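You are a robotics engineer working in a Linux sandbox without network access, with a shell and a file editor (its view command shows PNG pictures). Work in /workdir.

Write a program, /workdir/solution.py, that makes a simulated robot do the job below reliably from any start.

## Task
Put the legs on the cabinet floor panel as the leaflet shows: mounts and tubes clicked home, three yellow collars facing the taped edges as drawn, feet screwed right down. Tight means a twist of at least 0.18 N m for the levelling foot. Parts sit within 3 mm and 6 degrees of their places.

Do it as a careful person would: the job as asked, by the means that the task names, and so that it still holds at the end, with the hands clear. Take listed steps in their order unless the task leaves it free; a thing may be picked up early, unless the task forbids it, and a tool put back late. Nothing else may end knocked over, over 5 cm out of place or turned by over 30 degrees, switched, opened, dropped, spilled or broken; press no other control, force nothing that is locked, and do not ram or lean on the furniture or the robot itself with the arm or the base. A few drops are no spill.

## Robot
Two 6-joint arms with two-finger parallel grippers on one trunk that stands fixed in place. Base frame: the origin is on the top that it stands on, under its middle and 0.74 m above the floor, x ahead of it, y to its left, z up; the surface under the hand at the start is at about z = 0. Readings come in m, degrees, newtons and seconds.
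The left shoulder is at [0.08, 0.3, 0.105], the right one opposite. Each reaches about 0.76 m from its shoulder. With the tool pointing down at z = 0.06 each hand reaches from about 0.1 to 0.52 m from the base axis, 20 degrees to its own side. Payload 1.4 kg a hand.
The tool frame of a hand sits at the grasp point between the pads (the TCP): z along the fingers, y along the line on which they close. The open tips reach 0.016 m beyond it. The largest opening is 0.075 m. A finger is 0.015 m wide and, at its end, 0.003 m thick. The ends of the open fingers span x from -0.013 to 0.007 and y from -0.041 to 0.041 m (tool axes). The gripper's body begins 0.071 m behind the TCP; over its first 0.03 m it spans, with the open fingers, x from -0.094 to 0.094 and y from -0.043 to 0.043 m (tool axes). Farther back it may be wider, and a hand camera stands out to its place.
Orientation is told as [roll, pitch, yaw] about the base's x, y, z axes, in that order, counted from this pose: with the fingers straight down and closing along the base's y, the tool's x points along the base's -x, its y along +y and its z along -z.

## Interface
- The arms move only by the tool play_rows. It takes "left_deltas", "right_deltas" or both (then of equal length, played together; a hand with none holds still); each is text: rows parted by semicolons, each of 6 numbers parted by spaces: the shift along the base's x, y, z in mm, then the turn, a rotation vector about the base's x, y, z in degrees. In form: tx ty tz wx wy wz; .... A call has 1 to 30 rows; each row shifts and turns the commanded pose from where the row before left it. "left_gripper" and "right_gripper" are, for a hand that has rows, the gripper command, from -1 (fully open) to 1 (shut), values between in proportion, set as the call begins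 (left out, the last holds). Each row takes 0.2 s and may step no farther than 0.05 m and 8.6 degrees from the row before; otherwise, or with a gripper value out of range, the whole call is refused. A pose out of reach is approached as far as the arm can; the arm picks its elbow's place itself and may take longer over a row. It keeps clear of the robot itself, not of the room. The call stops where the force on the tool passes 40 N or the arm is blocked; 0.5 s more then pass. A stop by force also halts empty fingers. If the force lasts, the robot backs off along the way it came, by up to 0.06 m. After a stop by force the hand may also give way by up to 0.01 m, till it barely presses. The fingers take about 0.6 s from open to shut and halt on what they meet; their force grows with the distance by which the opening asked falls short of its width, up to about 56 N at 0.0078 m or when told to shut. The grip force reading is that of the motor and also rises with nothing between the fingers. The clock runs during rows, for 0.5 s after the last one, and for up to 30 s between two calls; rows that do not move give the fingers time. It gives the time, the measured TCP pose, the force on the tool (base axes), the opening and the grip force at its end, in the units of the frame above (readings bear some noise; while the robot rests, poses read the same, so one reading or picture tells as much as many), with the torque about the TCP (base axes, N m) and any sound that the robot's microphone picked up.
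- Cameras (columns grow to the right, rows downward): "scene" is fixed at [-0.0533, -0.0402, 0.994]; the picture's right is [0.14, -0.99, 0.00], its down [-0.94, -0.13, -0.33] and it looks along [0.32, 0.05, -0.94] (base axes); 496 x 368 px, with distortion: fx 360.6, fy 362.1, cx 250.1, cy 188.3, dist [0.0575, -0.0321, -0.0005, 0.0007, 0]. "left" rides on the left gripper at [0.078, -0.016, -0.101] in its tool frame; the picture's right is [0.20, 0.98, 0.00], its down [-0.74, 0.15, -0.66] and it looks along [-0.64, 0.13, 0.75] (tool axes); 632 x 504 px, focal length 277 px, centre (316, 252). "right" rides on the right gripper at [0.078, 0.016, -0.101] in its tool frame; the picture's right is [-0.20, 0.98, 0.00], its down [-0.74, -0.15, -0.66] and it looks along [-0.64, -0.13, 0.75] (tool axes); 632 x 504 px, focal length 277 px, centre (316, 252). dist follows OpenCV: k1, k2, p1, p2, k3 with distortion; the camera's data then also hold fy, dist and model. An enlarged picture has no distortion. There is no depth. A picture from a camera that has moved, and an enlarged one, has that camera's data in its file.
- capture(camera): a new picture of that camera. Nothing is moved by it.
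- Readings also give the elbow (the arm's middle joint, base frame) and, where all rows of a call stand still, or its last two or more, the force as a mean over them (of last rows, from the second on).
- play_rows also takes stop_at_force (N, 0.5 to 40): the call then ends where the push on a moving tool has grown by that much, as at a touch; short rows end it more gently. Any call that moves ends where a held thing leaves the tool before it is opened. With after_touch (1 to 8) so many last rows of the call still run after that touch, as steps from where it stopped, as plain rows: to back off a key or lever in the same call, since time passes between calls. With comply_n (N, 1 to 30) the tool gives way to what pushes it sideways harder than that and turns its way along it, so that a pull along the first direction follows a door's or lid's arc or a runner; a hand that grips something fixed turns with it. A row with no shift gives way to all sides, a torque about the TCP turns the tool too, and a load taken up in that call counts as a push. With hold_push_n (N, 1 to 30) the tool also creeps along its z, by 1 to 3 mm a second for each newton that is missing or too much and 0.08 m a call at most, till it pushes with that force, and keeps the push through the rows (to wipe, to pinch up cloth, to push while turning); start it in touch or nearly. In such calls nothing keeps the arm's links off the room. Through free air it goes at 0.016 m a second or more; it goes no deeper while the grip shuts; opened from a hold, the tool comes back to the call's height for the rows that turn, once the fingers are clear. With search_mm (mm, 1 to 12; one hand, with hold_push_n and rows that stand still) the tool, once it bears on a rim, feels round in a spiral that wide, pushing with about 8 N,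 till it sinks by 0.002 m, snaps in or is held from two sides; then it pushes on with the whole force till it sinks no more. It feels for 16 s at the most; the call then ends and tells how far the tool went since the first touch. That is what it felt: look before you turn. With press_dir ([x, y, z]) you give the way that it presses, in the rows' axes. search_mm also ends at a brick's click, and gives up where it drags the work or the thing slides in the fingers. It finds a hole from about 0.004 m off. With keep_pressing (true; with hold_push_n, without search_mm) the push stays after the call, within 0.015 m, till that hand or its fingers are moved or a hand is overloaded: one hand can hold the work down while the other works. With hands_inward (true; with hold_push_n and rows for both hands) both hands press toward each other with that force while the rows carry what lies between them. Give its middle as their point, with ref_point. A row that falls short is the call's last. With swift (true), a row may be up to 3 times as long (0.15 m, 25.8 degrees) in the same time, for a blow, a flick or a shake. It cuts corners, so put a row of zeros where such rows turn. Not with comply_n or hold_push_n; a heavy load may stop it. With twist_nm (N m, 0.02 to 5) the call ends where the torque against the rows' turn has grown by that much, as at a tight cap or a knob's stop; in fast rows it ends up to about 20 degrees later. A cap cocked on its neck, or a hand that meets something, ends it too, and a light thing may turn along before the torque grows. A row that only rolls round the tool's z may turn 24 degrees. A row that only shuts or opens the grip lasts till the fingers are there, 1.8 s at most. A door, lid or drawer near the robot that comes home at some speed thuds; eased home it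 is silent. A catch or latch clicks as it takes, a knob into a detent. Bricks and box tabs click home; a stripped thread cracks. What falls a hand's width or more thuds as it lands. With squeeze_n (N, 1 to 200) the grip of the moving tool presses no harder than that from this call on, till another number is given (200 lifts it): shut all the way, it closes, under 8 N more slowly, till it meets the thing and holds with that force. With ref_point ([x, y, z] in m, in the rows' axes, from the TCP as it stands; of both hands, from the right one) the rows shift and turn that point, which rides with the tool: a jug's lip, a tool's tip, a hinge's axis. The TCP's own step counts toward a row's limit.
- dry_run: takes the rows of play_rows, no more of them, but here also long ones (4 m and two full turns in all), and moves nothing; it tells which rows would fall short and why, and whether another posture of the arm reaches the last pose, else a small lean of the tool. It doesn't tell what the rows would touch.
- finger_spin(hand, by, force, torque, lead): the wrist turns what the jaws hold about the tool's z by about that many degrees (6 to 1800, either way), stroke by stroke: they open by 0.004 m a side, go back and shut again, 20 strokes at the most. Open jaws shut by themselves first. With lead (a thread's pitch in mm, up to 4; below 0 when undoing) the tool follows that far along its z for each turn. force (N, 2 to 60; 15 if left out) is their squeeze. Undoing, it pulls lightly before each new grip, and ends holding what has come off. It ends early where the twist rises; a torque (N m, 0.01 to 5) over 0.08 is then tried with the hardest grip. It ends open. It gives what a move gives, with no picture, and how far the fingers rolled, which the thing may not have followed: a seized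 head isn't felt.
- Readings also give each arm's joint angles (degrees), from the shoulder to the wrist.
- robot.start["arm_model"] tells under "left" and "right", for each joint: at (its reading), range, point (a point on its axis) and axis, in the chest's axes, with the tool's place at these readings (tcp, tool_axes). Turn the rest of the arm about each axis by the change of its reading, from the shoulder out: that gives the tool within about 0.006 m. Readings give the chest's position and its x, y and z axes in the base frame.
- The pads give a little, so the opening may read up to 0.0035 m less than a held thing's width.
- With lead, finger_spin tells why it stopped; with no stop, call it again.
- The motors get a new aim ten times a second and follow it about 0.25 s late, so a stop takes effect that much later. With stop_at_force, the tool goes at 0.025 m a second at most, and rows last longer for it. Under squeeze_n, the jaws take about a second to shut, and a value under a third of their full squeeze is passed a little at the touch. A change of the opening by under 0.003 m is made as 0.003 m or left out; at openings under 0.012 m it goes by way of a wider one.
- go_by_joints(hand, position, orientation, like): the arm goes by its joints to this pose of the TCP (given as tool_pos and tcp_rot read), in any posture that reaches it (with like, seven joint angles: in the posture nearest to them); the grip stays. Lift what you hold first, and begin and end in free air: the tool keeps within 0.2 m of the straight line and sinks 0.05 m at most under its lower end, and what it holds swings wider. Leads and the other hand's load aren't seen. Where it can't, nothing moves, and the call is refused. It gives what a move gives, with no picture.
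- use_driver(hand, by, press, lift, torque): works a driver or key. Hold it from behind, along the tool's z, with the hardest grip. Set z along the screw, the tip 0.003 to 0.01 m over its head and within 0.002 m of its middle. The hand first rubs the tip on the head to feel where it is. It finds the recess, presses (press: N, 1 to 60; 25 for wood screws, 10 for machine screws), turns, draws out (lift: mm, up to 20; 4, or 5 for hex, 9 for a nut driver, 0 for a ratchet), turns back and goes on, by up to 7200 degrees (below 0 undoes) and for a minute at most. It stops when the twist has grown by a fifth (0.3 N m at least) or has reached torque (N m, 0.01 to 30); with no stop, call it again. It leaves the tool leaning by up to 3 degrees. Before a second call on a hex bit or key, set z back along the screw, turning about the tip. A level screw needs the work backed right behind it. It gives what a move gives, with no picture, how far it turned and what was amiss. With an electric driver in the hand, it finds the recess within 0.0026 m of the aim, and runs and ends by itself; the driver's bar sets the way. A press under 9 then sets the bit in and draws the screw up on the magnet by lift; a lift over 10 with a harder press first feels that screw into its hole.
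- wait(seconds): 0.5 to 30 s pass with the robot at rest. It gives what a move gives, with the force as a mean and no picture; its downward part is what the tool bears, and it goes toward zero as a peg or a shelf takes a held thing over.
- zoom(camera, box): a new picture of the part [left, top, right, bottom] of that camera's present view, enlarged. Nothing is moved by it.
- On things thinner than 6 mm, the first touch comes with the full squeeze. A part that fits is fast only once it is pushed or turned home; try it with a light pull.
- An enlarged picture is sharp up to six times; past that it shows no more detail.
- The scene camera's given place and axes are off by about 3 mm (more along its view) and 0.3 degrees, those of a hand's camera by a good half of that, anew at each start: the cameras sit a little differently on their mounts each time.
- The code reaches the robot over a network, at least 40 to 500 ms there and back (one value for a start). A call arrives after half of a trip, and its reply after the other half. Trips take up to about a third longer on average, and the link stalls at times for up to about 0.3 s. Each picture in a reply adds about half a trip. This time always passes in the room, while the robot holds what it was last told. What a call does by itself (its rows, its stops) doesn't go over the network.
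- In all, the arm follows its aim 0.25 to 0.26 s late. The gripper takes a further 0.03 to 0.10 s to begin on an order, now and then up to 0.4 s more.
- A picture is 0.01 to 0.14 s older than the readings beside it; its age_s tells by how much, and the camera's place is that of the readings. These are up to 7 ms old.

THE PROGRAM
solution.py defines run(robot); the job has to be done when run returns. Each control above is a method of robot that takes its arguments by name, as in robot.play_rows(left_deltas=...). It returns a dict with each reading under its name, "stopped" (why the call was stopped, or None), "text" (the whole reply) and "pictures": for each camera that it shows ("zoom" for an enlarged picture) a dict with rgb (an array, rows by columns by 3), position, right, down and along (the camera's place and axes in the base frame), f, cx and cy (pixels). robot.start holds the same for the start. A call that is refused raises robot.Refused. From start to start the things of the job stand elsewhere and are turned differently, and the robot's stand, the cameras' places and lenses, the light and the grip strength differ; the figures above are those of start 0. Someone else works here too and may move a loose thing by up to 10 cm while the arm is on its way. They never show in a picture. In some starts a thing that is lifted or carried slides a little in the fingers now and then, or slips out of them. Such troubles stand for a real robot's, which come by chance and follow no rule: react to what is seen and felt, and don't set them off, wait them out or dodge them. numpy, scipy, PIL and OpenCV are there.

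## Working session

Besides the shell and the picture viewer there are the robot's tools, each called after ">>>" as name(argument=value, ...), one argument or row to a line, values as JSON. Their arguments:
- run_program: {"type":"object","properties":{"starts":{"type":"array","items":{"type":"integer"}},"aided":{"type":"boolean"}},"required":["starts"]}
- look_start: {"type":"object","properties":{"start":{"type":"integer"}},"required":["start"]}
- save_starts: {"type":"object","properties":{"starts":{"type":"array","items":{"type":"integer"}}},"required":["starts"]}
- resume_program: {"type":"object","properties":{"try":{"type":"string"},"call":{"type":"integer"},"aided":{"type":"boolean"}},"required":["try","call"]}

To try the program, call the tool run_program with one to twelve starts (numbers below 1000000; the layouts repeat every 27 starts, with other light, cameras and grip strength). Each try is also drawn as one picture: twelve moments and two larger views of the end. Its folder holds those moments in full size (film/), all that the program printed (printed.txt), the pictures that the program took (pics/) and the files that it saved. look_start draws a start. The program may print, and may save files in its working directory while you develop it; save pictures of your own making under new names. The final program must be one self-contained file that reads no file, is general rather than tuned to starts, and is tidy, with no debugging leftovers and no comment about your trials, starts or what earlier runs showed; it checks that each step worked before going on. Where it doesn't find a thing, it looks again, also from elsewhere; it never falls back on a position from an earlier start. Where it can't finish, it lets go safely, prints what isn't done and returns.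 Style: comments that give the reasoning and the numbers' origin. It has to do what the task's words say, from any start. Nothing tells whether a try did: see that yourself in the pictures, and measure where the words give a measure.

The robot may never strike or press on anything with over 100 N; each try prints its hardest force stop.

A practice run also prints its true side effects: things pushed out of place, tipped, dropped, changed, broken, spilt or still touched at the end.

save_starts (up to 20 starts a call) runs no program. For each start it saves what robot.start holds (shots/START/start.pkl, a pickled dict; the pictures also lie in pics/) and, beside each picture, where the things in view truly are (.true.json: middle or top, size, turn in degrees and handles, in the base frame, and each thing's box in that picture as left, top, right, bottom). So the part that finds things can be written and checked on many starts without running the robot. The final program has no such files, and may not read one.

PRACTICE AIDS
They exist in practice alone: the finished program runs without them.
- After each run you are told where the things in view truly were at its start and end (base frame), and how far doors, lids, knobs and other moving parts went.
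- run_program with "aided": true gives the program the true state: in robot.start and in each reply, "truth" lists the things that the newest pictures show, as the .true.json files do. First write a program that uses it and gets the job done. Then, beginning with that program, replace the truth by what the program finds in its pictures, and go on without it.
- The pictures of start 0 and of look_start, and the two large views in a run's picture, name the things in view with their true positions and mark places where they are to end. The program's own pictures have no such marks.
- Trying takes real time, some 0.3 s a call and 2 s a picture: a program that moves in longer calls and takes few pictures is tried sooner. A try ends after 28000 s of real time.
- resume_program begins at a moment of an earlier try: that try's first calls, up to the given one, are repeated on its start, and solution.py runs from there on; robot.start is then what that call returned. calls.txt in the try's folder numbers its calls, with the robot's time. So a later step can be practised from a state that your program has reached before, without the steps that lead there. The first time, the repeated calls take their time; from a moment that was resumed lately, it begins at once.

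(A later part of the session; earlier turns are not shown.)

```bash
cd /workdir; cat dev/c_holes.py dev/d_fit.py
```

```text
# The panel's frame lies in the middle of its top face; -x points to the FRONT tape and -y to
# the END tape. Sizes are measured in hand-camera pictures.
PANEL_TOP = 0.018
LEG_PLACES = np.array([[0.088, -0.092, 0], [0.088, 0.092, 0], [-0.088, -0.092, 0], [-0.088, 0.092, 0]])
PEG_PLACES = 0.016 * np.array([[1, 1, 0], [-1, 1, 0], [-1, -1, 0], [1, -1, 0]])
HOLES = (LEG_PLACES[:, None] + PEG_PLACES).reshape(-1, 3)
HOLE_RADIUS = 0.004
TAPES = np.array([point for along in np.linspace(-0.04, 0.04, 17) for point in ([-0.115, along, 0], [along, -0.115, 0])])


def dark_spots(view):
    """Middles (pixels) of the dark spots that have a hole's size if they lie on the panel."""
    grey = cv2.cvtColor(view.rgb, cv2.COLOR_RGB2GRAY).astype(np.float32)
    widest = int(2.6 * HOLE_RADIUS * view.f / (view.pose.p[2] - PANEL_TOP)) + 5
    paper = cv2.morphologyEx(cv2.GaussianBlur(grey, (0, 0), 1.0), cv2.MORPH_CLOSE, np.ones((widest | 1,) * 2))
    dark = (grey < 0.72 * paper) & (paper > 60)
    _, _, stats, middles = cv2.connectedComponentsWithStats(dark.astype(np.uint8))
    stats, middles = stats[1:], middles[1:]
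    rays = view.rays(middles)
    depth = (view.pose.p[2] - PANEL_TOP) / np.maximum(-rays[:, 2], 1e-3)
    area = np.pi * (HOLE_RADIUS * view.f / depth) ** 2 * np.maximum(-rays[:, 2], 1e-3)
    good = (stats[:, 4] > 0.5 * area) & (stats[:, 4] < 1.7 * area + 8) & (stats[:, 4] > 6)
    good &= (stats[:, 4] > 0.5 * stats[:, 2] * stats[:, 3]) & view.inside(middles, stats[:, 2:4].max(1)[:, None] / 2 + 1)
    return middles[good]


def vote_for_panel(view, panel, reach, turns):
    """The panel's pose that puts most holes on dark spots, up to reach (m) from the given one."""
    ground, best = view.on_plane(dark_spots(view), PANEL_TOP), (4.0, None)
    # Each pairing of a spot with a hole proposes a shift; the right one suits many other pairs.
    for turn in turns:
        turned = panel.turned_about(panel.p, about_z(turn))
        shifts = (ground[:, None] - turned(HOLES)).reshape(-1, 3)
        shifts = shifts[np.linalg.norm(shifts, axis=1) < reach]
        if len(shifts):
            votes = np.exp(-((shifts[:, None] - shifts) ** 2).sum(2) / 0.007 ** 2).sum(1)
            if votes.max() > best[0]:
                best = (votes.max(), turned.shifted(shifts[votes.argmax()]))
    return best[1]


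def match_holes(view, panel, reach):
    """The camera's pose from the panel's holes, which lie up to reach (m) from where expected.

    Returns the pose and the matrix that weighs a twist from it, or None."""
    spots, holes = dark_spots(view), panel(HOLES)
    seen = vote_for_panel(view, panel, reach, range(-12, 13, 2))
    if seen is None:
        return None
    pose, loose = panel * seen.inv() * view.pose, np.r_[[1 / 0.02] * 3, [1 / 0.06] * 3]
    for tolerance in (0.014, 0.012, 0.008, 0.004, 0.002, 0.001):
        gaps = np.linalg.norm(view.project(holes, pose)[:, None] - spots, axis=2)
        hit = gaps.min(1) < tolerance * view.f / np.linalg.norm(holes - pose.p, axis=1)
        if hit.sum() < 7:
            return None
        targets, start = spots[gaps.argmin(1)[hit]], pose
        fit = least_squares(lambda x: np.r_[(view.project(holes[hit], start.nudged(x)) - targets).ravel(), 0.1 * loose * x],
                            np.zeros(6), loss="soft_l1")
        pose = start.nudged(fit.x)
    if np.sqrt(np.mean(fit.fun[:-6] ** 2)) > 0.4 or hit.reshape(4, 4).any(1).sum() < 3:
        return None
    # Spots are found to 0.15 px; what the arm's model can't explain is 0.35 mm and 0.08 degrees.
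    covariance = np.linalg.inv(fit.jac.T @ fit.jac) * 0.15 ** 2 + np.diag([0.00035] * 3 + [0.0014] * 3) ** 2
    return pose, np.linalg.cholesky(np.linalg.inv(covariance)).T


def panel_in(view, guess):
    """The panel's pose anywhere within 0.25 m of the guess; the yellow tapes tell its sides."""
    panel = vote_for_panel(view, guess, 0.25, range(-90, 90, 2))
    if panel is None:
        return None
    # The holes look the same after half a turn, and nearly so after a quarter.
    turned = [panel.turned_about(panel.p, about_z(turn)) for turn in (0, 90, 180, 270)]
    yellow = [sample(shade(view, "yellow"), view.project(pose(TAPES))[None]).mean() for pose in turned]
    return turned[int(np.argmax(yellow))]


OUTLINE_STEP = 0.002


def prism(outline, z0, z1):
    """Corners (m) of an upright convex solid; the arguments are in mm."""
    outline = np.asarray(outline, float)
    return np.vstack([np.c_[outline, np.full(len(outline), z)] for z in (z0, z1)]) / 1000


def circle(radius, x=0.0, y=0.0, start=0.0, end=360.0, count=36):
    angles = np.radians(np.linspace(start, end, count, endpoint=end - start < 360))
    return np.c_[x + radius * np.cos(angles), y + radius * np.sin(angles)]


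def rectangle(x0, x1, y0, y1):
    return np.array([[x0, y0], [x1, y0], [x1, y1], [x0, y1]], float)


def lathe(*profile, x=0.0, y=0.0):
    """A convex turned solid from (radius, z) pairs in mm."""
    return np.vstack([np.c_[circle(radius, x, y), np.full(36, z)] for radius, z in profile]) / 1000


def hull_of(pixels):
    """Indices of a point set's outline, clockwise in the picture."""
    return cv2.convexHull(pixels.astype(np.float32), returnPoints=False)[:, 0]


def cover(view, solids, grow=0):
    """Mask of the pixels that convex solids (corners in the base frame) cover."""
    mask = np.zeros(view.rgb.shape[:2], np.uint8)
    for solid in solids:
        depth = view.depth(solid)
        if depth.max() > 0.02:
            pixels = np.clip(view.project(solid[depth > 0.01]), -20000, 20000)
            cv2.fillConvexPoly(mask, np.round(pixels[hull_of(pixels)] * 8).astype(np.int32), 1, shift=3)
    return cv2.dilate(mask, np.ones((2 * grow + 1,) * 2)) if grow else mask


def outline(view, solids, pose):
    """Points (in the part's frame) along its silhouette, with their outward normals in the picture."""
    points, normals, hulls = [], [], []
    for solid in solids:
        solid = solid[view.depth(pose(solid)) > 0.03]
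        if len(solid) < 3:
            continue
        pixels = view.project(pose(solid))
        order = hull_of(pixels)
        corners, pixels = solid[order], pixels[order]
        hulls.append(pixels)
        steps, sides = np.roll(corners, -1, 0) - corners, np.roll(pixels, -1, 0) - pixels
        run = np.r_[0, np.cumsum(np.linalg.norm(sides, axis=1))]
        stride = OUTLINE_STEP * view.scale(pose(corners.mean(0)))
        at = np.arange(stride / 2, run[-1], stride)
        k = np.searchsorted(run, at, side="right") - 1
        length = (run[k + 1] - run[k])[:, None]
        points.append(corners[k] + steps[k] * (at - run[k])[:, None] / length)
        normals.append(sides[k][:, ::-1] * [1, -1] / length)
    points, normals = np.vstack([np.empty((0, 3))] + points), np.vstack([np.empty((0, 2))] + normals)
    shown = view.inside(view.project(pose(points)), 4)
    points, normals = points[shown], normals[shown]
    # A point is on the silhouette if the spot just outside it belongs to none of the solids.
    beyond, free = view.project(pose(points)) + 1.5 * normals, np.ones(len(points), bool)
    for pixels in hulls:
        outward = (np.roll(pixels, -1, 0) - pixels)[:, ::-1] * [1, -1]
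        free &= (beyond @ outward.T > (pixels * outward).sum(1)).any(1)
    return points[free], normals[free]


def sample(image, pixels):
    grid = pixels.astype(np.float32).reshape(-1, pixels.shape[-2], 2)
    return cv2.remap(image, grid, None, cv2.INTER_LINEAR, borderMode=cv2.BORDER_REPLICATE).reshape(pixels.shape[:-1])


def shade(view, colour):
    """A picture in which a thing of this colour is higher than what surrounds it.

    Logarithms make the edges equally strong in light and in shadow."""
    if colour not in view.shades:
        red, green, blue = np.log(cv2.GaussianBlur(view.rgb.astype(np.float32), (0, 0), 0.7) + 8).transpose(2, 0, 1)
        view.shades[colour] = {"black": -green, "white": (red + blue) / 2, "yellow": red - blue}[colour]
    return view.shades[colour]


def find_edges(view, colour, pixels, normals, reach):
    """Along each normal, the offset (pixels) of the best fall in shade, and the fall's height."""
    offsets = np.arange(-reach - 1.0, reach + 1.5, 0.5)
    line = np.mean([sample(shade(view, colour), (pixels + side * normals[:, ::-1] * [1, -1])[:, None]
                           + offsets[:, None] * normals[:, None]) for side in (-1.5, 0, 1.5)], axis=0)
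    # The place is taken from plain brightness: in logarithms it would lean to the dark side.
    fall = line[:, :-4] - line[:, 4:]
    k = (fall * np.exp(-(offsets[2:-2] / (1.5 * reach)) ** 2)).argmax(1)
    rows = np.arange(len(k))[:, None]
    near = np.clip(k[:, None] + np.arange(-2, 7), 0, len(offsets) - 1)
    plain = line[rows, near] if colour == "yellow" else np.exp(line[rows, near] * (-1 if colour == "black" else 1))
    slope = np.abs(np.diff(plain, axis=1)) ** 2 + 1e-9
    middles = (offsets[near[:, 1:]] + offsets[near[:, :-1]]) / 2
    return (slope * middles).sum(1) / slope.sum(1), fall[rows[:, 0], k]


def edge_support(view, colour, pixels, normals, width):
    """0 to 1 at each pixel: how clearly the shade falls across it along the normal."""
    image = shade(view, colour)
    fall = sample(image, pixels - width * normals) - sample(image, pixels + width * normals)
    return np.clip(fall / 0.35, -0.3, 1.0)


def visible_outlines(view, pieces, pose, hidden):
    """For each (colour, solids) of a thing, the outline that neither the mask nor a later piece hides."""
    found = []
    for colour, solids in pieces[::-1]:
        points, normals = outline(view, solids, pose)
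        columns, rows = np.round(view.project(pose(points))).astype(int).T
        good = hidden[rows, columns] == 0
        if good.any():
            found.append((view, colour, points[good], normals[good]))
        if len(pieces) > 1:
            hidden = hidden | cover(view, [pose(solid) for solid in solids], 2)
    return found


def sweep_outline(outlines, pose, twists, width):
    """For each twist of the thing, the number of outline points within width (m) of an edge."""
    turns = Rotation.from_rotvec(twists[:, 3:]).as_matrix() @ pose.R
    score = np.zeros(len(twists))
    for view, colour, points, normals in outlines:
        every = len(points) // 60 + 1
        moved = points[::every] @ turns.transpose(0, 2, 1) + (pose.p + twists[:, :3])[:, None]
        score += every * edge_support(view, colour, view.project(moved), normals[::every],
                                      max(1.2, width * view.scale(pose.p))).sum(1)
    return score


def fit_outline(views, pieces, pose, freedom, others=(), sweep=(), slack=0.00012):
    """Refine a thing's pose so that its silhouette lies on the pictures' edges.

    freedom: rows of twists (about the thing's origin), each one standard deviation long.
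    others: solids that hide the thing or merge with it.
    sweep: rows of freedom to be searched first, over three deviations either way.
    slack: how well (m) the model and the cameras' poses can be expected to agree.
    Returns the pose, the share of the visible silhouette that lies on an edge, and its length (m)."""
    start, x = pose, np.zeros(len(freedom))
    masks = [view.hidden | cover(view, others, int(0.001 * view.scale(pose.p)) + 1) for view in views]

    def outlines_at(where):
        return [found for view, mask in zip(views, masks) for found in visible_outlines(view, pieces, where, mask)]

    if sweep:
        outlines, span, width = outlines_at(pose), 3.0, 0.0025
        for _ in range(3):
            trials = np.tile(x, (9 ** len(sweep), 1))
            trials[:, list(sweep)] += list(itertools.product(np.linspace(-span, span, 9), repeat=len(sweep)))
            score = sweep_outline(outlines, start, trials @ freedom, width) - 0.1 * (trials ** 2).sum(1)
            x, span, width = trials[score.argmax()], span / 3, width / 2
    for reach in (0.003, 0.0015, 0.001, 0.001):
        pose, rows, misses, strong = start.nudged(x @ freedom), [], [], []
        for view, colour, points, normals in outlines_at(pose):
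            pixels, scale = view.project(pose(points)), view.scale(pose.p)
            offsets, heights = find_edges(view, colour, pixels, normals, max(2, round((reach + slack) * scale)))
            noise = 0.2 + slack * scale    # pixels
            moves = [view.project(pose.nudged(0.01 * twist)(points)) - pixels for twist in freedom]
            rows.append((np.array(moves) * normals).sum(2).T / 0.01 / noise)
            misses.append(offsets / noise)
            strong.append(np.clip(heights / 0.3, 0, 1) * (heights > 0.08))
        if sum(map(len, rows)) < 12:
            return start, 0.0, 0.0
        rows, misses, strong = np.vstack(rows), np.concatenate(misses), np.concatenate(strong)
        step = np.zeros(len(x))
        for tolerance in (6.0, 4.0, 2.5, 2.0, 2.0):
            weights = 0.3 * strong / (1 + ((misses - rows @ step) / tolerance) ** 2) ** 2
            step = np.linalg.solve(rows.T * weights @ rows + np.eye(len(x)), rows.T * weights @ misses - x)
        x = x + step
    share = float(np.mean(strong * (np.abs(misses - rows @ step) < 2.5)))
    return start.nudged(x @ freedom), share, len(rows) * OUTLINE_STEP


def freedom_about(pose, frame, shifts, turns):
    """Twists of a thing that may shift (mm) along and turn (degrees) about a frame's axes."""
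    rows = [np.r_[axis * size / 1000, 0, 0, 0] for axis, size in zip(frame.R.T, shifts)]
    for axis, size in zip(frame.R.T, turns):
        turn = axis * np.radians(size)
        rows.append(np.r_[np.cross(turn, pose.p - frame.p), turn])
    return np.array(rows)
```

```bash
cd /workdir; cat dev/f_arm.py
```

```text
STILL = np.zeros(6)
FULL_GAP = 0.075
# Joint stiffness (N m a radian), measured by pressing the shut fingers on the panel.
STIFFNESS = np.array([80.0, 80.0, 80.0, 10.0, 10.0, 10.0])
# Balls round the left hand that the robot keeps off its own body, fitted to what dry_run allows:
# the middle (x, y, z) and how far it stays from the upper arm, the stand and the base plate.
HAND_BALLS = np.array([[74, -17, -102, 55, 79, 55], [83, -20, -184, 80, 109, 75],    # the camera and its stalk
                       [3, -61, -58, 51, 74, 44], [1, 61, -55, 51, 74, 44],          # the fingers' roots
                       [-63, -40, -63, 73, 97, 66], [-48, 43, -59, 68, 92, 56],      # the body
                       [-29, -2, -15, 96, 99, 76]]) / 1000                           # the tips


def row_of(twist):
    return " ".join(f"{value:.3f}" for value in np.r_[1000 * twist[:3], np.degrees(twist[3:])])


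class Trouble(Exception):
    """A step didn't go as planned."""


class Moved(Trouble):
    """Something isn't where it was last seen."""


class Link:
    """Passes calls on to the robot and counts the catches that are heard to take and to let go."""

    def __init__(self, robot):
        self.robot, self.clicks = robot, 0

    def call(self, control, **arguments):
        try:
            reply = getattr(self.robot, control)(**arguments)
        except self.robot.Refused as refusal:
            raise Trouble(f"{control} was refused: {refusal}") from refusal
        heard = re.findall(r"[a-z]+", str(reply.get("heard", "")))
        self.clicks += heard.count("snap") - heard.count("pop")
        return reply

    def enlarged(self, camera, whole, points, least):
        """An enlarged picture round these points; whole is a plain view with the camera's present pose."""
        pixels = whole.project(points)
        low, high = np.clip(pixels.min(0), 0, whole.size), np.clip(pixels.max(0), 0, whole.size)
        half = whole.size / 2 * np.clip(1.1 * ((high - low) / whole.size).max(), least, 1.0)
        middle = np.clip((low + high) / 2, half, whole.size - half)
        box = [int(round(edge)) for edge in np.r_[middle - half, middle + half]]
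        return self.call("zoom", camera=camera, box=box)["pictures"]["zoom"]


class Arm:
    """One arm. Its pose is the true one as far as known: the reading with the learnt errors."""

    def __init__(self, link, side, start):
        self.link, self.side = link, side
        self.outward = 1 if side == "left" else -1
        self.kin = Kinematics(start["arm_model"][side], np.array(start["chest position"]))
        self.q = np.radians(start[side + "_joint angles"])[JOINTS]
        self.direction = np.zeros(6)      # the side of its backlash that each joint lies on
        self.part = self.hold = None      # the part in the fingers, and its pose in the tool's frame
        self.wound = 0.0                  # the force (N) with which it is commanded to bear down
        self.opening = FULL_GAP           # the gap at which the fingers last stood open
        self.note(start)
        self.lens = View(start["pictures"][side])
        self.lens_place = self.read.inv() * self.lens.given

    def note(self, reply):
        self.reply = reply
        q = np.radians(reply[self.side + "_joint angles"])[JOINTS]
        self.direction = np.clip(self.direction + (q - self.q) / np.radians(0.15), -1, 1)
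        self.q = q
        turn = Rotation.from_euler("xyz", reply[self.side + "_tcp_rot"], degrees=True).as_matrix()
        self.read = Pose(reply[self.side + "_tool_pos"], turn @ TOOL_DOWN)
        self.fix = self.kin.correction(q, self.direction)
        self.pose = self.fix * self.read * self.kin.jaws
        self.force = np.array(reply[self.side + "_contact_force"])
        self.torque = np.array(reply[self.side + "_ft_torque"])
        self.gap = reply[self.side + "_finger_gap"]
        if self.part:
            self.part.pose = self.pose * self.hold

    def posture(self):
        q = self.kin.inverse(self.read)
        return self.q if q is None else q

    def play(self, twists, gap=None, **options):
        """Play twists (m, radians) as rows, cut to the allowed length; False if twist_nm ended them."""
        rows = []
        for twist in twists:
            pieces = int(max(norm(twist[:3]) / 0.045, norm(twist[3:]) / 0.14)) + 1
            rows += [row_of(twist / pieces)] * pieces
        if gap is not None:
            options[self.side + "_gripper"] = float(np.clip(1 - 2 * gap / FULL_GAP, -1, 1))
            self.opening = gap or self.opening
        for first in range(0, len(rows), 30):
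            self.note(self.link.call("play_rows", **{self.side + "_deltas": ";".join(rows[first:first + 30])}, **options))
            stopped = self.reply.get("stopped")
            if stopped:    # the robot then takes the measured pose as the commanded one
                self.wound = 0.0
            if stopped and "twist_nm" in options and "torque" in stopped:
                return False
            if stopped:
                raise Trouble(stopped)
        return True

    def grip(self, gap, squeeze=200):
        self.play([STILL], gap, squeeze_n=squeeze)

    def twists_through(self, postures):
        poses = [self.kin.forward(q)[0] for q in postures]
        return [a.twist_to(b) for a, b in zip(poses, poses[1:])]

    def follow(self, postures, gap=None):
        """Go through joint postures. Rows are relative, so the arm's present sag is carried along."""
        if postures:
            self.play(self.twists_through([self.posture()] + postures) + [STILL], gap)

    def would_reach(self, pose, rise):
        """Whether the robot, which keeps clear of itself, would come down on a pose from rise (m) above it."""
        stops = [self.posture(), self.within_reach(pose.raised(rise + 0.06)), self.kin.solve(pose.raised(rise)), self.kin.solve(pose)]
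        if any(q is None for q in stops):
            return False
        path = stops[:1] + [q for a, b, count in zip(stops, stops[1:], (12, 3, 2)) for q in np.linspace(a, b, count + 1)[1:]]
        reply = self.link.call("dry_run", **{self.side + "_deltas": ";".join(map(row_of, self.twists_through(path)))})
        short = re.search(r"fall short: row ([\d, ]+)", reply["text"])
        return not short or max(map(int, re.findall(r"\d+", short[1]))) < 15

    def line(self, pose, step=0.012):
        """Go straight to a pose that is near."""
        end = self.kin.solve(pose)
        if self.kin.margin(end) < -1:
            raise Trouble("a pose is out of reach")
        # The reading's error changes along the way, but over a short line it changes evenly.
        whole = self.read.twist_to(self.kin.correction(end, self.direction).inv() * pose * self.kin.jaws.inv())
        count = int(max(norm(whole[:3]) / step, norm(whole[3:]) / 0.08)) + 1
        self.play([whole / count] * count + [STILL])

    def miss(self, pose):
        """How far (m) the tool is from a pose; a turn counts as at 0.1 m from the TCP."""
        twist = self.pose.twist_to(pose)
        return max(norm(twist[:3]), 0.1 * norm(twist[3:]))

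    def settle(self, pose, tolerance=0.001, tries=4, off_centre=1.0):
        """Friction leaves each move about 1 mm off, so correct until it happens to be close.

        off_centre (m) is a limit of its own along the line on which the fingers close."""
        for _ in range(tries):
            if self.miss(pose) < tolerance and abs((pose.p - self.pose.p) @ pose.R[:, 1]) < off_centre:
                break
            self.line(pose)
            if norm(self.force) > 12:    # more than the joints' friction
                break
        if self.miss(pose) > tolerance + 0.004:
            log('   held up', _, self.pose.twist_to(pose) * np.repeat([1000, 57.3], 3), self.force, np.degrees(self.q), self.reply['text'][-200:])
            raise Trouble(f"the {self.side} hand is held up {1000 * self.miss(pose):.0f} mm short")

    def shift(self, height):
        rows = int(abs(height) / 0.004) + 1
        self.play([np.r_[height / rows * UP, 0, 0, 0]] * rows + [STILL])

    def sink(self, most, lowest=0.0):
        """Go down until the tool bears on something or is at the lowest height; returns the length commanded.

        The first step is the longest, since friction swallows some 5 mm of it."""
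        done, step = 0.0, 0.009
        while done < most + 0.01 and self.pose.p[2] > lowest:
            before = self.pose.p[2]
            self.shift(-step)
            done += step
            if self.force[2] > 4.5 or (done > 0.01 and step > 0.004 > 0.0015 > before - self.pose.p[2] and self.force[2] > 2):
                break
            step = 0.0025 if lowest else 0.005
        return done

    def bearing(self, q, point, force):
        """What to command so that, at posture q, the tool bears straight down at a point.

        Soft joints would tip the tool and let it skid, so each joint is commanded past its
        place by just what the force will bend it back."""
        lever = point - self.kin.true_pose(q).p
        return q + force * self.kin.jacobian(q).T @ np.r_[-UP, np.cross(lever, -UP)] / STIFFNESS

    def bear(self, point, force, gap=None):
        """Change the force with which the tool bears down at a point."""
        q, forces = self.posture(), np.linspace(self.wound, force, int(abs(force - self.wound) / 7) + 3)
        self.wound = force
        self.play(self.twists_through([self.bearing(q, point, each) for each in forces]) + [STILL], gap)

    def strength(self, q, point, wanted):
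        """How much of a wanted force (N) the arm can bear down with at posture q.

        The robot counts an arm as blocked once its command lies 0.15 m from where it is."""
        for force in range(wanted, 0, -4):
            aim = self.bearing(q, point, force)
            if self.kin.margin(aim) > 0 and norm(self.kin.forward(aim)[0].p - point) < 0.15 and self.own_clearance(aim) > 0:
                return force
        return 0

    def press(self, point, done):
        """Press at a point, ever harder, until done(), nearly at the 40 N stop, or as hard as the arm can."""
        with contextlib.suppress(Trouble):
            while not done() and self.force[2] < 35 and self.wound < 55:
                self.bear(point, self.wound + np.clip((37 - self.force[2]) / 3, 1.5, 8))
                log('      press', round(self.wound), self.force, round(1000 * self.pose.p[2], 1), self.link.clicks)
                if "out of reach" in self.reply["text"]:
                    break
        # It stays bearing a little: a pull would undo the catch.
        self.bear(point, np.clip(self.wound - self.force[2] + 4, 0, self.wound))
        self.wound = 0.0

    def orbit(self, point, degrees, drop=0.0, **options):
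        """Turn the tool about the upright through a point, bearing down as before; False if twist_nm ended it."""
        shares = np.linspace(0, 1, int(abs(degrees) / 7) + 2)
        postures = [self.kin.solve(self.pose.turned_about(point, about_z(degrees * share)).raised(-drop * share))
                    for share in shares]
        if min(map(self.kin.margin, postures)) < -1:
            raise Trouble("a turn is out of reach")
        return self.play(self.twists_through([self.bearing(q, point, self.wound) for q in postures]) + [STILL], **options)

    def azimuth(self, point):
        return heading(np.asarray(point) - self.kin.base)

    def own_clearance(self, q):
        """How far (m) a posture is from those at which the robot stops short of its own body."""
        tool, _, at = self.kin.forward(q)
        balls = tool(HAND_BALLS[:, :3] * [1, self.outward, 1])
        upper, lifted = (at[2] - at[1]) / norm(at[2] - at[1]), balls - at[1]
        standing = np.abs(balls - self.kin.base * [1, 1, 0])
        gaps = np.array([lifted - upper * np.maximum(lifted @ upper, 0)[:, None], np.maximum(standing - [0, 0, 0.081], 0),
                         np.maximum(standing - [0.016, 0.09, 0.021], 0)])
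        return (np.linalg.norm(gaps, axis=2) - HAND_BALLS[:, 3:].T).min()

    def within_reach(self, pose, margin=4.0):
        """The posture for a pose, with as little extra lean away from the shoulder as it takes."""
        across = about_z(self.azimuth(pose.p))[:, 1]
        for extra in range(0, 61, 3):
            leaning = pose.turned_about(pose.p, rot(-across * np.radians(extra)))
            if self.kin.margin(self.kin.inverse(leaning)) > margin - 6:
                q = self.kin.solve(leaning)
                if self.kin.margin(q) > margin:
                    return q
        return None

    def between(self, start, end):
        """Postures from start to end, evenly by the joints, in steps of 5 degrees or 25 mm."""
        if end is None:
            raise Trouble("a pose is out of reach")
        distance = norm(self.kin.forward(start)[0].p - self.kin.forward(end)[0].p)
        count = int(max(np.degrees(np.abs(end - start).max()) / 5, distance / 0.025)) + 1
        return [start + (end - start) * (i + 1) / count for i in range(count)]

    def look(self, points=None):
        """A picture from the hand's camera, enlarged round the points if any are given."""
        # The pose that comes with a picture strays by up to 1 mm from the hand's reading. The
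        # reading is used instead, so that what is seen is measured exactly from the fingers.
        given = self.read * self.lens_place
        self.lens.pose = self.fix * given * self.kin.camera_seat()
        view = View(self.link.call("capture", camera=self.side)["pictures"][self.side] if points is None
                    else self.link.enlarged(self.side, self.lens, points, 0.4))
        view.given, view.pose = given, self.lens.pose
        view.hidden = cover(view, self.hand(), 3)
        return view

    def hand(self):
        return [self.pose(solid) for solid in hand_solids(self.gap + 0.001)]

    def links(self):
        """Rough solids round the whole arm, which is 0.1 m thick at most, to mask it in pictures."""
        at = self.fix(self.kin.forward(self.q)[2])
        joints = [self.kin.base * [1, 1, 0], at[1], at[2], at[3], at[4], self.pose([-0.04, 0, -0.11]),
                  self.pose(self.lens_place.p)]
        ball = lathe((30, -50), (55, -20), (55, 20), (30, 50))[::4]
        # The forearm is cranked: it begins 0.06 m beside the elbow's axis.
        balls = [joint + ball * (1.8 if i == 2 else 1.0) for i, joint in enumerate(joints)]
        return [np.vstack(pair) for pair in zip(balls, balls[1:])] + self.hand()
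```

```bash
cd /workdir; cat dev/g_survey.py
```

```text
# The table is mapped in cells of 4 mm, over all that the hands can reach.
CELL = 0.004
MAP_X, MAP_Y = np.arange(-0.1, 0.8, CELL), np.arange(-0.6, 0.7, CELL)
# The black kinds' radii (mm) at these heights (m) when they stand on the table.
LEVELS = (0.008, 0.02, 0.032, 0.05, 0.07, 0.095)
PROFILES = {"mount": (26, 22, 22, 0, 0, 0), "foot": (13, 13, 26, 0, 0, 0), "tube": (18,) * 6}
# The arms' base plates and the scene camera's pole.
ROBOT_STANDS = [prism(rectangle(24, 96, y - 100, y + 100), 0, 20) for y in (300, -300)] + [prism(circle(45), 0, 20)]


class Part:
    def __init__(self, kind, pose):
        self.kind, self.pose = kind, pose

    def pieces(self):
        return [(COLOURS[self.kind], SHAPES[self.kind])]

    def solids(self):
        return [self.pose(solid) for solid in SHAPES[self.kind]]

    def middle(self):
        return self.pose([-0.009 * (self.kind == "collar"), 0, HEIGHTS[self.kind] / 2])


def solids_of(parts):
    return [solid for part in parts for solid in part.solids()]


def colour_masks(view):
    """Where a picture shows the green mat, and black and yellow things.

    Ratios of colours hold in sun and shadow: in logarithms the mat's green exceeds its red and
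    blue by 0.14 to 0.27 and that of grey things by under 0.08; yellow has 0.8 more red than blue."""
    if not view.masks:
        red, green, blue = np.log(cv2.GaussianBlur(view.rgb.astype(np.float32), (0, 0), 1.2) + 6).transpose(2, 0, 1)
        yellow = red - blue > 0.75
        mat = (green - (red + blue) / 2 > 0.12) & ~yellow & (view.hidden == 0)
        level = np.median(green[mat]) if mat.any() else 4.4
        view.masks = {"mat": mat & (green > level - 1.6), "yellow": yellow,
                      "black": (green < level - 1.6) | (~mat & ~yellow & (green < level - 0.25))}
    return view.masks


def on_level(view, image, z):
    """A picture laid on the map's cells at a height; 0 where they are out of view."""
    camera = np.array([[view.f, 0, view.centre[0]], [0, view.f, view.centre[1]], [0, 0, 1]]) @ view.pose.R.T
    mapping = camera @ np.c_[[0, CELL, 0], [CELL, 0, 0], [MAP_X[0], MAP_Y[0], z] - view.pose.p]
    laid = cv2.warpPerspective(image.astype(np.float32), mapping, (len(MAP_Y), len(MAP_X)),
                               flags=cv2.INTER_LINEAR | cv2.WARP_INVERSE_MAP)
    depth = mapping[2, 0] * np.arange(len(MAP_Y)) + mapping[2, 1] * np.arange(len(MAP_X))[:, None] + mapping[2, 2]
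    return laid * (depth > 0.04)


def mat_seen(views, z):
    """The map's cells through which, at a height, some picture shows the mat."""
    mats = [cv2.erode(colour_masks(view)["mat"].astype(np.uint8), np.ones((5, 5))) for view in views]
    return np.any([on_level(view, mat, z) > 0.9 for view, mat in zip(views, mats)], axis=0)


def table_edge(views):
    """The y at which the mat ends on the left, beyond the left arm's base plate."""
    lengths = CELL * mat_seen(views, 0.0)[(MAP_X > 0) & (MAP_X < 0.6)].sum(0)
    return min(MAP_Y[(MAP_Y > 0.4) & (lengths < 0.12)], default=MAP_Y[-1])


def footprints(solids, border):
    """The map's cells that lie under the solids or within the border (m) of them."""
    under = np.zeros((len(MAP_X), len(MAP_Y)), np.uint8)
    for solid in solids:
        cells = (solid[:, 1::-1] - [MAP_Y[0], MAP_X[0]]) / CELL
        cv2.fillConvexPoly(under, np.round(cells[hull_of(cells)]).astype(np.int32), 1)
    return cv2.dilate(under, np.ones((2 * round(border / CELL) + 1,) * 2)) > 0


def disc_mean(grid, inner, outer):
    """The mean of a map over a ring (radii in mm) round each cell."""
    radii = 1000 * CELL * np.hypot(*np.mgrid[-12:13, -12:13])
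    ring = ((radii >= inner) & (radii <= outer)).astype(np.float32)
    return cv2.filter2D(grid, -1, ring / ring.sum())


def collar_match(grid, yaw):
    """By how much a map is fuller under a collar's ring and plate than in and round them, at each cell."""
    x, y = np.tensordot(about_z(-yaw)[:2, :2], 1000 * CELL * np.mgrid[-12:13, -12:13], 1)
    radii = np.hypot(x, y)
    within = ((abs(radii - 20.5) < 2.5) & (x < 15)) | ((abs(x + 29) < 2.5) & (abs(y) < 20))
    # Seen only at a slant, the ring looks filled, so its inside counts for little.
    around = ((abs(radii - 33) < 4) & (x > -18)) + 0.4 * ((radii < 11) | ((abs(y) < 8) & (x > 0) & (radii < 29)))
    return cv2.filter2D(grid, -1, within / within.sum() - around / around.sum())


def likely_places(views, others, panel):
    """(score, kind, pose), best first: places where all pictures show a kind's colour within
    its shape, and some show another just round it."""
    def laid(view, mask, z):
        return np.where(on_panel, on_level(view, mask, z + PANEL_TOP), on_level(view, mask, z))

    on_panel = footprints([panel(PANEL_SHAPE)], 0)
    votes = {colour: np.zeros((len(LEVELS), len(MAP_X), len(MAP_Y)), np.float32) for colour in ("black", "yellow")}
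    seen = np.zeros_like(votes["black"])
    for view in views:
        masks, clear = colour_masks(view), (view.hidden | cover(view, others, 1)) == 0
        for level, z in enumerate(LEVELS):
            seen[level] += laid(view, clear, z)
            for colour in votes:
                votes[colour][level] += laid(view, masks[colour] & clear, z)
    on_table = disc_mean(np.float32(mat_seen(views, 0.0) | on_panel), 36, 48) > 0.3
    places, possible = [], on_table & ~footprints(ROBOT_STANDS, 0.015) & (MAP_X[:, None] > 0.03)
    for kind, colour in COLOURS.items():
        full = (votes[colour] / (seen + 0.1)) ** 2
        if kind == "collar":
            by_turn = np.array([collar_match(full[0], yaw) for yaw in range(0, 360, 15)])
            score, yaws = by_turn.max(0), 15 * by_turn.argmax(0)
        else:
            within = np.mean([disc_mean(grid, 0, r - 3) for grid, r in zip(full, PROFILES[kind]) if r], axis=0)
            around = np.mean([disc_mean(grid, r + 4 if r else 0, max(r + 14, 30)) for grid, r in zip(full, PROFILES[kind])], axis=0)
            score, yaws = within - around, np.zeros_like(within)
        peaks = (score == cv2.dilate(score, np.ones((7, 7)))) & (score > 0.15) & possible
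        places += [(score[i, j], kind, flat_pose(MAP_X[i], MAP_Y[j], PANEL_TOP * on_panel[i, j], yaws[i, j]))
                   for i, j in zip(*np.nonzero(peaks))]
    return sorted(places, key=lambda place: -place[0])


def clearest(views, part, others, count):
    """The views that show most pixels of a part."""
    def pixels(view):
        if not view.inside(view.project(part.middle())) or view.depth(part.middle()) < 0.06:
            return 0.0
        shown = cover(view, part.solids())
        clear = shown & ~(view.hidden | cover(view, others))
        return clear.sum() * (clear.sum() / (shown.sum() + 1)) ** 3

    worth = np.array([pixels(view) for view in views])
    return [views[i] for i in np.argsort(-worth)[:count] if worth[i] > 60]


def fit_standing(views, part, others, spreads, turns=(0,)):
    """Fit a part that stands within 3 spreads (mm) of its pose; returns the share and length seen."""
    fits = []
    for spread, turn in itertools.product(spreads, turns):
        pose = part.pose * flat_pose(0, 0, 0, turn)
        freedom = freedom_about(pose, pose, (spread, spread, 0.5), (0.1, 0.1, 8))
        sweep = (0, 1, 5) if part.kind in ("mount", "collar") else (0, 1)
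        fits.append(fit_outline(views, part.pieces(), pose, freedom, others, sweep, 0.0005))
        if fits[-1][1] > 0.8:
            break
    part.pose, share, length = max(fits, key=lambda fit: fit[1])
    return share, length


def find_parts(views, wanted, panel, others, least):
    """Parts that stand on the table or the panel, of the kinds in the list, apart from the known solids.

    least: the merit asked of a find. Parts have 1.25 to 1.9, less under glare; other things up to 1."""
    found, tried = [], []
    places = likely_places(views, others, panel)
    for _, kind, place in places[:80]:
        spot, missing = place.p, list(wanted)
        for part in found:
            missing.remove(part.kind)
        if kind not in missing or any(norm(spot - other) < 0.02 for other in tried) \
                or any(norm(spot - part.pose.p) < 0.038 for part in found):
            continue
        tried.append(spot)
        # Every kind that is likely about here is tried; its outline and its fill decide.
        known, rivals = others + solids_of(found), []
        for score, rival, pose in places:
            if norm((pose.p - spot)[:2]) < 0.015:
                part = Part(rival, pose)
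                turns = {"mount": (0, 45), "collar": (0, 45, -45, 90, -90, 135, -135, 180)}.get(rival, (0,))
                share, length = fit_standing(clearest(views, part, known, 3), part, known, (3,) if rival == "collar" else (3, 6), turns)
                if share > 0.45 and share + score > least and length > 0.1:
                    rivals.append((share + score, part))
        best = max(rivals, key=lambda rival: rival[0], default=(0, None))[1]
        if best and best.kind in missing:
            found.append(best)
    for part in found:
        known = others + solids_of(other for other in found if other is not part)
        fit_standing(clearest(views, part, known, 4), part, known, (1,))
    return found


def is_gone(view, part, others):
    """Whether a picture shows bare mat in a part's place. Glare, or an arm in the way, proves nothing."""
    if view.depth(part.middle()) < 0.06 or not view.inside(view.project(part.middle())):
        return False
    place = cover(view, part.solids())
    shown = (place & ~(view.hidden | cover(view, others, 2))) > 0
    if shown.sum() < max(150, 0.4 * place.sum()):
        return False
    slack = 2 * int(0.003 * view.scale(part.middle())) + 1
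    bare = cv2.erode(colour_masks(view)["mat"].astype(np.uint8), np.ones((slack, slack)))
    return bare[shown].mean() > 0.35


def clutter_heights(views, known):
    """How high (m) things that aren't among the known solids may stand on each cell.

    A spot is empty if some picture shows the mat through it."""
    heights = np.full((len(MAP_X), len(MAP_Y)), np.inf, np.float32)
    for z in np.arange(0.09, -0.001, -0.015):
        heights[mat_seen(views, z)] = max(z, 0.0)
    heights[footprints(known, 0.012)] = 0
    plates = footprints(ROBOT_STANDS, 0.03)
    heights[plates] = np.minimum(heights[plates], 0.02)
    # What was never seen through (leaflets, the room beyond the mat) is taken to be the taller
    # the wider it is: it rises about as steeply as the leaflet leans.
    inside = CELL * cv2.distanceTransform(np.isinf(heights).astype(np.uint8), cv2.DIST_L2, 5)
    heights = np.where(inside > 0, 0.09 + 2.0 * np.maximum(inside - 0.03, 0), heights).astype(np.float32)
    return cv2.dilate(cv2.morphologyEx(heights, cv2.MORPH_OPEN, np.ones((3, 3))), np.ones((5, 5)))
```

```bash
cd /workdir; cat dev/h_plan.py
```

```text
# How each kind is held and where it goes. Lengths in m, from the part's origin or the table.
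#   grasp: the TCP's height on the part; the fingertips, 0.016 beyond it, then clear what is below.
#   opening: about 0.01 a side more than its width.   width: what the fingers read on it.
#   period: its symmetry (degrees).   seat: its height when home.
#   entry: how far above home it meets the rim that it goes into.
#   push: the force (N) that the arm should be good for there; catches take 17 to 28 N.
Handling = collections.namedtuple("Handling", "grasp opening width period seat entry push")
HANDLING = {
    "mount": Handling(0.035, 0.062, 0.0422, 90, 0.009, 0.009, 32),
    "tube": Handling(0.092, 0.054, 0.0343, 10, 0.022, 0.022, 32),
    "collar": Handling(0.0195, 0.062, 0.0415, 360, 0.084, 0.042, 8),
    "foot": Handling(0.036, 0.072, 0.0525, 10, 0.1, 0.026, 16),
}
# As the leaflet draws it: the two collars at the FRONT tape face it, the far one at the END tape faces that.
COLLAR_YAWS = {0: 90.0, 2: 0.0, 3: 0.0}
LEANS, TURNS = (-42, -35, -28, -21, -14, -7, 0, 8, 15, 20, 25, 30, 35, 42, 50), range(0, 360, 10)    # of a grasp, in degrees
HOVER = 0.04      # from this far above its grasp the open fingers clear any part's top
# (x, y, radius, top) of the arms' shoulders, the camera's pole and its foot.
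ROBOT_POSTS = [(0.06, 0.3, 0.035, 0.12), (0.06, -0.3, 0.035, 0.12), (0, 0, 0.025, 1.0), (0, 0, 0.048, 0.06)]

Move = collections.namedtuple("Move", "cost arm part grasp goal leg")


def filled(box):
    """Points at most 15 mm apart throughout a solid with two rings of four corners."""
    corners = box[[0, 1, 3, 2, 4, 5, 7, 6]].reshape(2, 2, 2, 3)
    for axis in range(3):
        low, high = np.take(corners, 0, axis), np.take(corners, 1, axis)
        corners = np.linspace(low, high, int(np.linalg.norm(high - low, axis=-1).max() / 0.015) + 2, axis=axis)
    return corners.reshape(-1, 3)


def hand_points(arm, gap):
    """The fingers, the gripper's body, the wrist and the camera, in the tool's frame."""
    wrist, camera = prism(rectangle(-35, 35, -35, 35), -190, -130), prism(rectangle(-19, 19, -19, 19), -34, 4)
    return np.vstack([filled(box) for box in hand_solids(gap) + [wrist, arm.lens_place(camera)]])


def posts_of(part):
    """Upright cylinders (x, y, radius, top) that hold a part."""
    x, y, _ = part.middle()
    base, top = part.pose.p[2], part.pose.p[2] + HEIGHTS[part.kind]
    return {"mount": [(x, y, 0.036, base + 0.013), (x, y, 0.023, top)], "tube": [(x, y, 0.021, top)],
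            "collar": [(x, y, 0.03, top)], "foot": [(x, y, 0.027, top)]}[part.kind]


def shortfall(have, want, unit):
    return (max(want - have, 0.0) / unit) ** 2


class Bench:
    """What is known of the table: the panel, the parts on it and off it, and other things."""

    def __init__(self, panel):
        self.panel = panel
        self.fitted = [{} for _ in LEG_PLACES]    # for each leg, kind: its height and turn, as a pose in its seat's frame
        self.loose = []
        self.clutter = np.zeros((len(MAP_X), len(MAP_Y)))
        self.edge = 0.4       # the y at which the table ends on the left; the arm's base plate reaches so far
        self.setbacks = []    # (arm's side, tool pose, cost) of stances that didn't work
        self.worked_out = {}  # the costs of stances, kept for the present step

    def seat(self, kind, leg):
        yaw = COLLAR_YAWS[leg] if kind == "collar" else 0.0
        return self.panel * flat_pose(*LEG_PLACES[leg, :2], HANDLING[kind].seat - PANEL_TOP, yaw)

    def height(self, kind, leg):
        """How far (m) a fitted part stands above its seat."""
        return self.fitted[leg][kind].p[2]

    def pose_of(self, kind, leg):
        return self.seat(kind, leg) * self.fitted[leg][kind]

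    def open_legs(self, kind):
        return [leg for leg in (COLLAR_YAWS if kind == "collar" else range(4)) if kind not in self.fitted[leg]]

    def fitted_parts(self, but_leg=None):
        return [Part(kind, self.pose_of(kind, leg)) for leg, parts in enumerate(self.fitted) if leg != but_leg for kind in parts]

    def pieces(self):
        """The panel with all that is fitted to it, as pieces in its own frame, from the back to the front."""
        solids = {"black": [], "yellow": []}
        for leg, parts in enumerate(self.fitted):
            if not parts:
                solids["black"] += [prism(circle(1000 * HOLE_RADIUS, *1000 * hole[:2]), 0, 0) for hole in HOLES[4 * leg:4 * leg + 4]]
            for kind in parts:    # a mount's pegs are out of sight
                pose = self.panel.inv() * self.pose_of(kind, leg)
                solids[COLOURS[kind]] += [pose(solid) for solid in SHAPES[kind][:2 if kind == "mount" else None]]
        return [("white", [PANEL_FACE])] + [piece for piece in solids.items() if piece[1]]

    def posts(self, but_part=None, but_leg=None):
        parts = [part for part in self.loose if part is not but_part] + self.fitted_parts(but_leg)
        return np.array(ROBOT_POSTS + [post for part in parts for post in posts_of(part)])

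    def clearance(self, points, posts, floor_weight=1.0):
        """How far (m) the points stay from what is known, and how far above what may be there."""
        aside = np.hypot(points[:, 0, None] - posts[:, 0], points[:, 1, None] - posts[:, 1]) - posts[:, 2]
        local = self.panel.inv()(points)
        known = min(np.maximum(aside, points[:, 2, None] - posts[:, 3]).min(), floor_weight * points[:, 2].min(),
                    np.maximum(np.abs(local[:, :2]).max(1) - PANEL_SHAPE.max(), floor_weight * local[:, 2]).min())
        cells = np.clip(np.round((points[:, :2] - [MAP_X[0], MAP_Y[0]]) / CELL).astype(int), 0, np.array(self.clutter.shape) - 1)
        heights = self.clutter[cells[:, 0], cells[:, 1]]
        return known, np.where(heights > 0, points[:, 2] - heights, 1.0).min()

    def side_room(self, arm, q, points):
        """How far (m) an arm and its hand's points stay from what may stand 0.035 m beside the table."""
        tool, _, at = arm.kin.forward(q)
        return self.edge + 0.035 - max(at[2:5, 1].max() + 0.055, tool(points)[:, 1].max())

    def stance_cost(self, arm, pose, rise, points, posts, push=0):
        """How awkward it is to push (N) with the tool at a pose and to work up to rise above it; inf if it can't be."""
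        # The top is tried a little farther out, to leave room for corrections.
        top = pose.raised(rise).shifted(about_z(arm.azimuth(pose.p)) @ [0.008, 0, 0])
        if min(arm.kin.margin(arm.kin.inverse(end)) for end in (top, pose)) < -5:
            return np.inf
        # Heights over the table are known better than distances aside, and a touch there is harmless.
        known, unknown = self.clearance(pose(points), posts, floor_weight=5.0)
        if known < 0.002:
            return np.inf
        low = arm.kin.solve(pose)
        margin = min(arm.kin.margin(low), arm.kin.margin(arm.kin.solve(top)))
        own, room = (arm.own_clearance(low), self.side_room(arm, low, points)) if margin > 2 else (-1.0, -1.0)
        if min(own, room) < 0:
            return np.inf
        # The other arm stands at the mirror image of this one's stand, and the robot keeps the fingers' roots 0.11 m from it.
        other = np.linalg.norm((pose(HAND_BALLS[2:6, :3]) - arm.kin.base * [1, -1, 1])[:, :2], axis=1).min()
        return (shortfall(margin, 10, 6) + shortfall(own, 0.014, 0.005) + shortfall(other, 0.125, 0.02)
                + shortfall(room, 0.03, 0.01) + shortfall(known, 0.013, 0.005) + min(shortfall(unknown, 0.005, 0.01), 8.0)
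                + (shortfall(arm.strength(low, pose.p, push), push, push / 5) if push else 0.0))

    def regret(self, arm, pose):
        """What a stance costs for being like those that didn't work; from 25 on it is ruled out."""
        cost = sum(weight * np.exp(-(norm(pose.twist_to(tried)[3:]) / 0.15) ** 2)
                   for side, tried, weight in self.setbacks if side == arm.side and norm(pose.p - tried.p) < 0.015)
        return cost if cost < 25 else np.inf

    def stances(self, arms, kind, pose, rise, posts, push=0):
        """Costs of holding a part at a pose, by arm, lean and turn on the part."""
        key = (kind, pose.p.tobytes(), pose.R.tobytes(), rise, posts.tobytes(), push)
        if key not in self.worked_out:
            costs = self.worked_out[key] = np.full((len(arms), len(LEANS), len(TURNS)), np.inf)
            for a, arm in enumerate(arms):
                points = hand_points(arm, HANDLING[kind].opening)
                for k, turn in enumerate(TURNS if norm(pose.p - arm.kin.base) < 0.68 else ()):
                    askew = abs(wrap(pose.yaw + turn - arm.azimuth(pose.p)))
                    for b, lean in enumerate(LEANS if askew < 115 else ()):
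                        cost = self.stance_cost(arm, pose * grasp_on(kind, turn, lean), rise, points, posts, push)
                        costs[a, b, k] = cost + (lean / 35) ** 2 + (askew / 80) ** 2
        costs = self.worked_out[key].copy()
        if any(norm((pose.p - tried.p)[:2]) < 0.015 for _, tried, _ in self.setbacks):
            for a, b, k in np.argwhere(np.isfinite(costs)):
                costs[a, b, k] += self.regret(arms[a], pose * grasp_on(kind, TURNS[k], LEANS[b]))
        return costs

    def resting_places(self, part):
        """Where a part could be set down on the way: on the panel between the legs, or on bare mat."""
        places = [self.panel([x, y, 0]) for x in (-0.08, -0.04, 0, 0.04) for y in (-0.08, -0.04, 0, 0.04, 0.08)
                  if min(abs(x), abs(y)) < 0.02]
        places += [self.panel([x, y, -PANEL_TOP]) for x in np.arange(-0.13, 0.1, 0.06) for y in (-0.19, 0.19)]
        places += [self.panel([-0.19, y, -PANEL_TOP]) for y in (-0.1, -0.05, 0, 0.05)]
        places += [part.pose.p + about_z(way) @ [far, 0, 0] for far, way in ((0, 0), (0.04, 0), (0.05, -45), (0.05, 45), (0.08, -20))
                   if not far or part.pose.p[2] < 0.01]
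        ring, posts = np.c_[circle(0.038, count=12), np.full(12, 0.01)], self.posts(part)
        return [place for place in places if min(self.clearance(place + ring, posts, 5.0)) > 0.003]

    def next_move(self, arms, kind):
        """The best move toward fitting the parts of a kind, or None."""
        handling = HANDLING[kind]
        parts, legs = [part for part in self.loose if part.kind == kind], self.open_legs(kind)
        takes = [self.stances(arms, kind, part.pose, HOVER, self.posts(part)) for part in parts]
        puts = [self.stances(arms, kind, self.seat(kind, leg), handling.entry + 0.012, self.posts(but_leg=leg), handling.push)
                for leg in legs]

        def move(take, put, part, goal, leg):
            cost, (a, b, turn, more) = cheapest(take, put, kind)
            return Move(cost, arms[a], part, grasp_on(kind, turn, LEANS[b]), goal * flat_pose(0, 0, 0, more), leg)

        direct = {(i, j): move(takes[i], puts[j], parts[i], self.seat(kind, leg), leg)
                  for i in range(len(parts)) for j, leg in enumerate(legs)}
        if not direct:
            return None
        # Parts are dealt to legs so that few need a second move, and the easiest goes first.
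        count = min(len(parts), len(legs))
        deals = [list(zip(some, order)) for some in itertools.combinations(range(len(parts)), count)
                 for order in itertools.permutations(range(len(legs)), count)]
        deal = min(deals, key=lambda pairs: sum(min(direct[pair].cost, 9.0) for pair in pairs))
        best = min((direct[pair] for pair in deal), key=lambda found: found.cost)
        if best.cost > 5.0:    # else no two moves would be better
            for i, j in deal:
                for place in self.resting_places(parts[i]):
                    rests = self.stances(arms, kind, Pose(place), HOVER, self.posts(parts[i]))
                    for yaw in range(0, handling.period, 10):
                        rest = np.roll(rests, -yaw // 10, axis=2)
                        first = move(takes[i], rest, parts[i], flat_pose(*place, yaw), None)
                        cost = first.cost + cheapest(rest, puts[j], kind)[0] + 2.0
                        if cost < best.cost:
                            best = first._replace(cost=cost)
                if best.cost < 8.0:
                    break
        return best if np.isfinite(best.cost) else None

    def route(self, arm, goal, points, posts, height):
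        """Postures up, across and down to a pose, as near to a height (m) as keeps the arm and the points clear."""
        def column(pose, start):
            postures = [start]
            for above in np.arange(0.02, 0.3 - pose.p[2], 0.02):
                posture = arm.within_reach(pose.raised(above))
                if posture is None:
                    break
                postures.append(posture)
            return postures

        end = arm.within_reach(goal, 1.0)
        if end is None:
            return None
        up, down, best = column(arm.pose, arm.posture()), column(goal, end), (np.inf, None)
        least_room = min(self.side_room(arm, up[0], points), 0.0) - 0.005
        for level in np.r_[height:0.3:0.02, height - 0.02:0.06:-0.02]:
            rise, fall = (postures[:max(round((level - pose.p[2]) / 0.02), 0) + 1]
                          for postures, pose in ((up, arm.pose), (down, goal)))
            across = arm.between(rise[-1], fall[-1])
            # On the way the arm trails and sags by up to 0.015 m.
            gaps = [self.clearance(arm.kin.true_pose(q)(points), posts) for q in across]
            room = min(self.side_room(arm, q, points) for q in rise + across + fall)
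            risk = shortfall(room, 0.025, 0.008) + max(shortfall(known, 0.03, 0.01) + min(shortfall(unknown, 0.02, 0.02), 4)
                                                       for known, unknown in gaps)
            cost = risk + 3 * abs(level - height) + (level < height)
            if cost < best[0] and min(known for known, _ in gaps) > 0 and room > least_room:
                best = (cost, (rise[1:], across, fall[-2::-1] if len(fall) > 1 else []))
            if risk < 0.05:
                break
        return best[1]


def over_rib(kind, turn):
    """A mount has ribs on its diagonals, up to 0.012 m below its rim."""
    return kind == "mount" and abs(wrap(turn, 90)) > 10


def grasp_on(kind, turn, lean):
    """The tool's pose in the part's frame.

    The tool leans back only close to its own stand; there it keeps farther out by gripping with the tips."""
    out = 0.012 * np.sin(np.radians(-lean)) if lean < 0 and kind == "mount" else 0.0
    return tool_pose(about_z(turn) @ [out, 0, HANDLING[kind].grasp + 0.006 * over_rib(kind, turn)], turn, lean)


@functools.lru_cache
def grasp_costs(kind):
    """Costs by lean and turn of the grasp itself: a shallow one over a rib, or fingers near a collar's plate."""
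    if kind != "collar":
        return np.array([[2.0 * over_rib(kind, turn) for turn in TURNS] for _ in LEANS])
    costs = np.full((len(LEANS), len(TURNS)), np.inf)
    for (b, lean), (k, turn) in itertools.product(enumerate(LEANS), enumerate(TURNS)):
        # What of the plate stands out beyond the ring must pass before, behind or under the fingers.
        x, y, z = 1000 * grasp_on(kind, turn, lean).inv()(filled(COLLAR_PLATE)).T
        cuts, fronts, backs, _ = FINGER_CUTS.T
        gap = np.max([np.interp(z, cuts, fronts) - x, x - np.interp(z, cuts, backs), z - cuts[-1]], axis=0)[abs(y) > 21].min(initial=20)
        if abs(wrap(turn, 180)) <= 30 and gap > 4:    # turned farther, a pad would meet the ring's gap
            costs[b, k] = shortfall(gap, 9, 3)
    return costs


def cheapest(take, put, kind):
    """The least cost of one grasp at both ends, and its arm, lean, turn and the part's extra turn."""
    extras, take = range(0, 360, HANDLING[kind].period), take + grasp_costs(kind)
    costs = np.array([take + np.roll(put, -extra // 10, axis=2) for extra in extras])
    e, a, b, k = np.unravel_index(costs.argmin(), costs.shape)
    return costs.min(), (a, b, TURNS[k], extras[e])
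```

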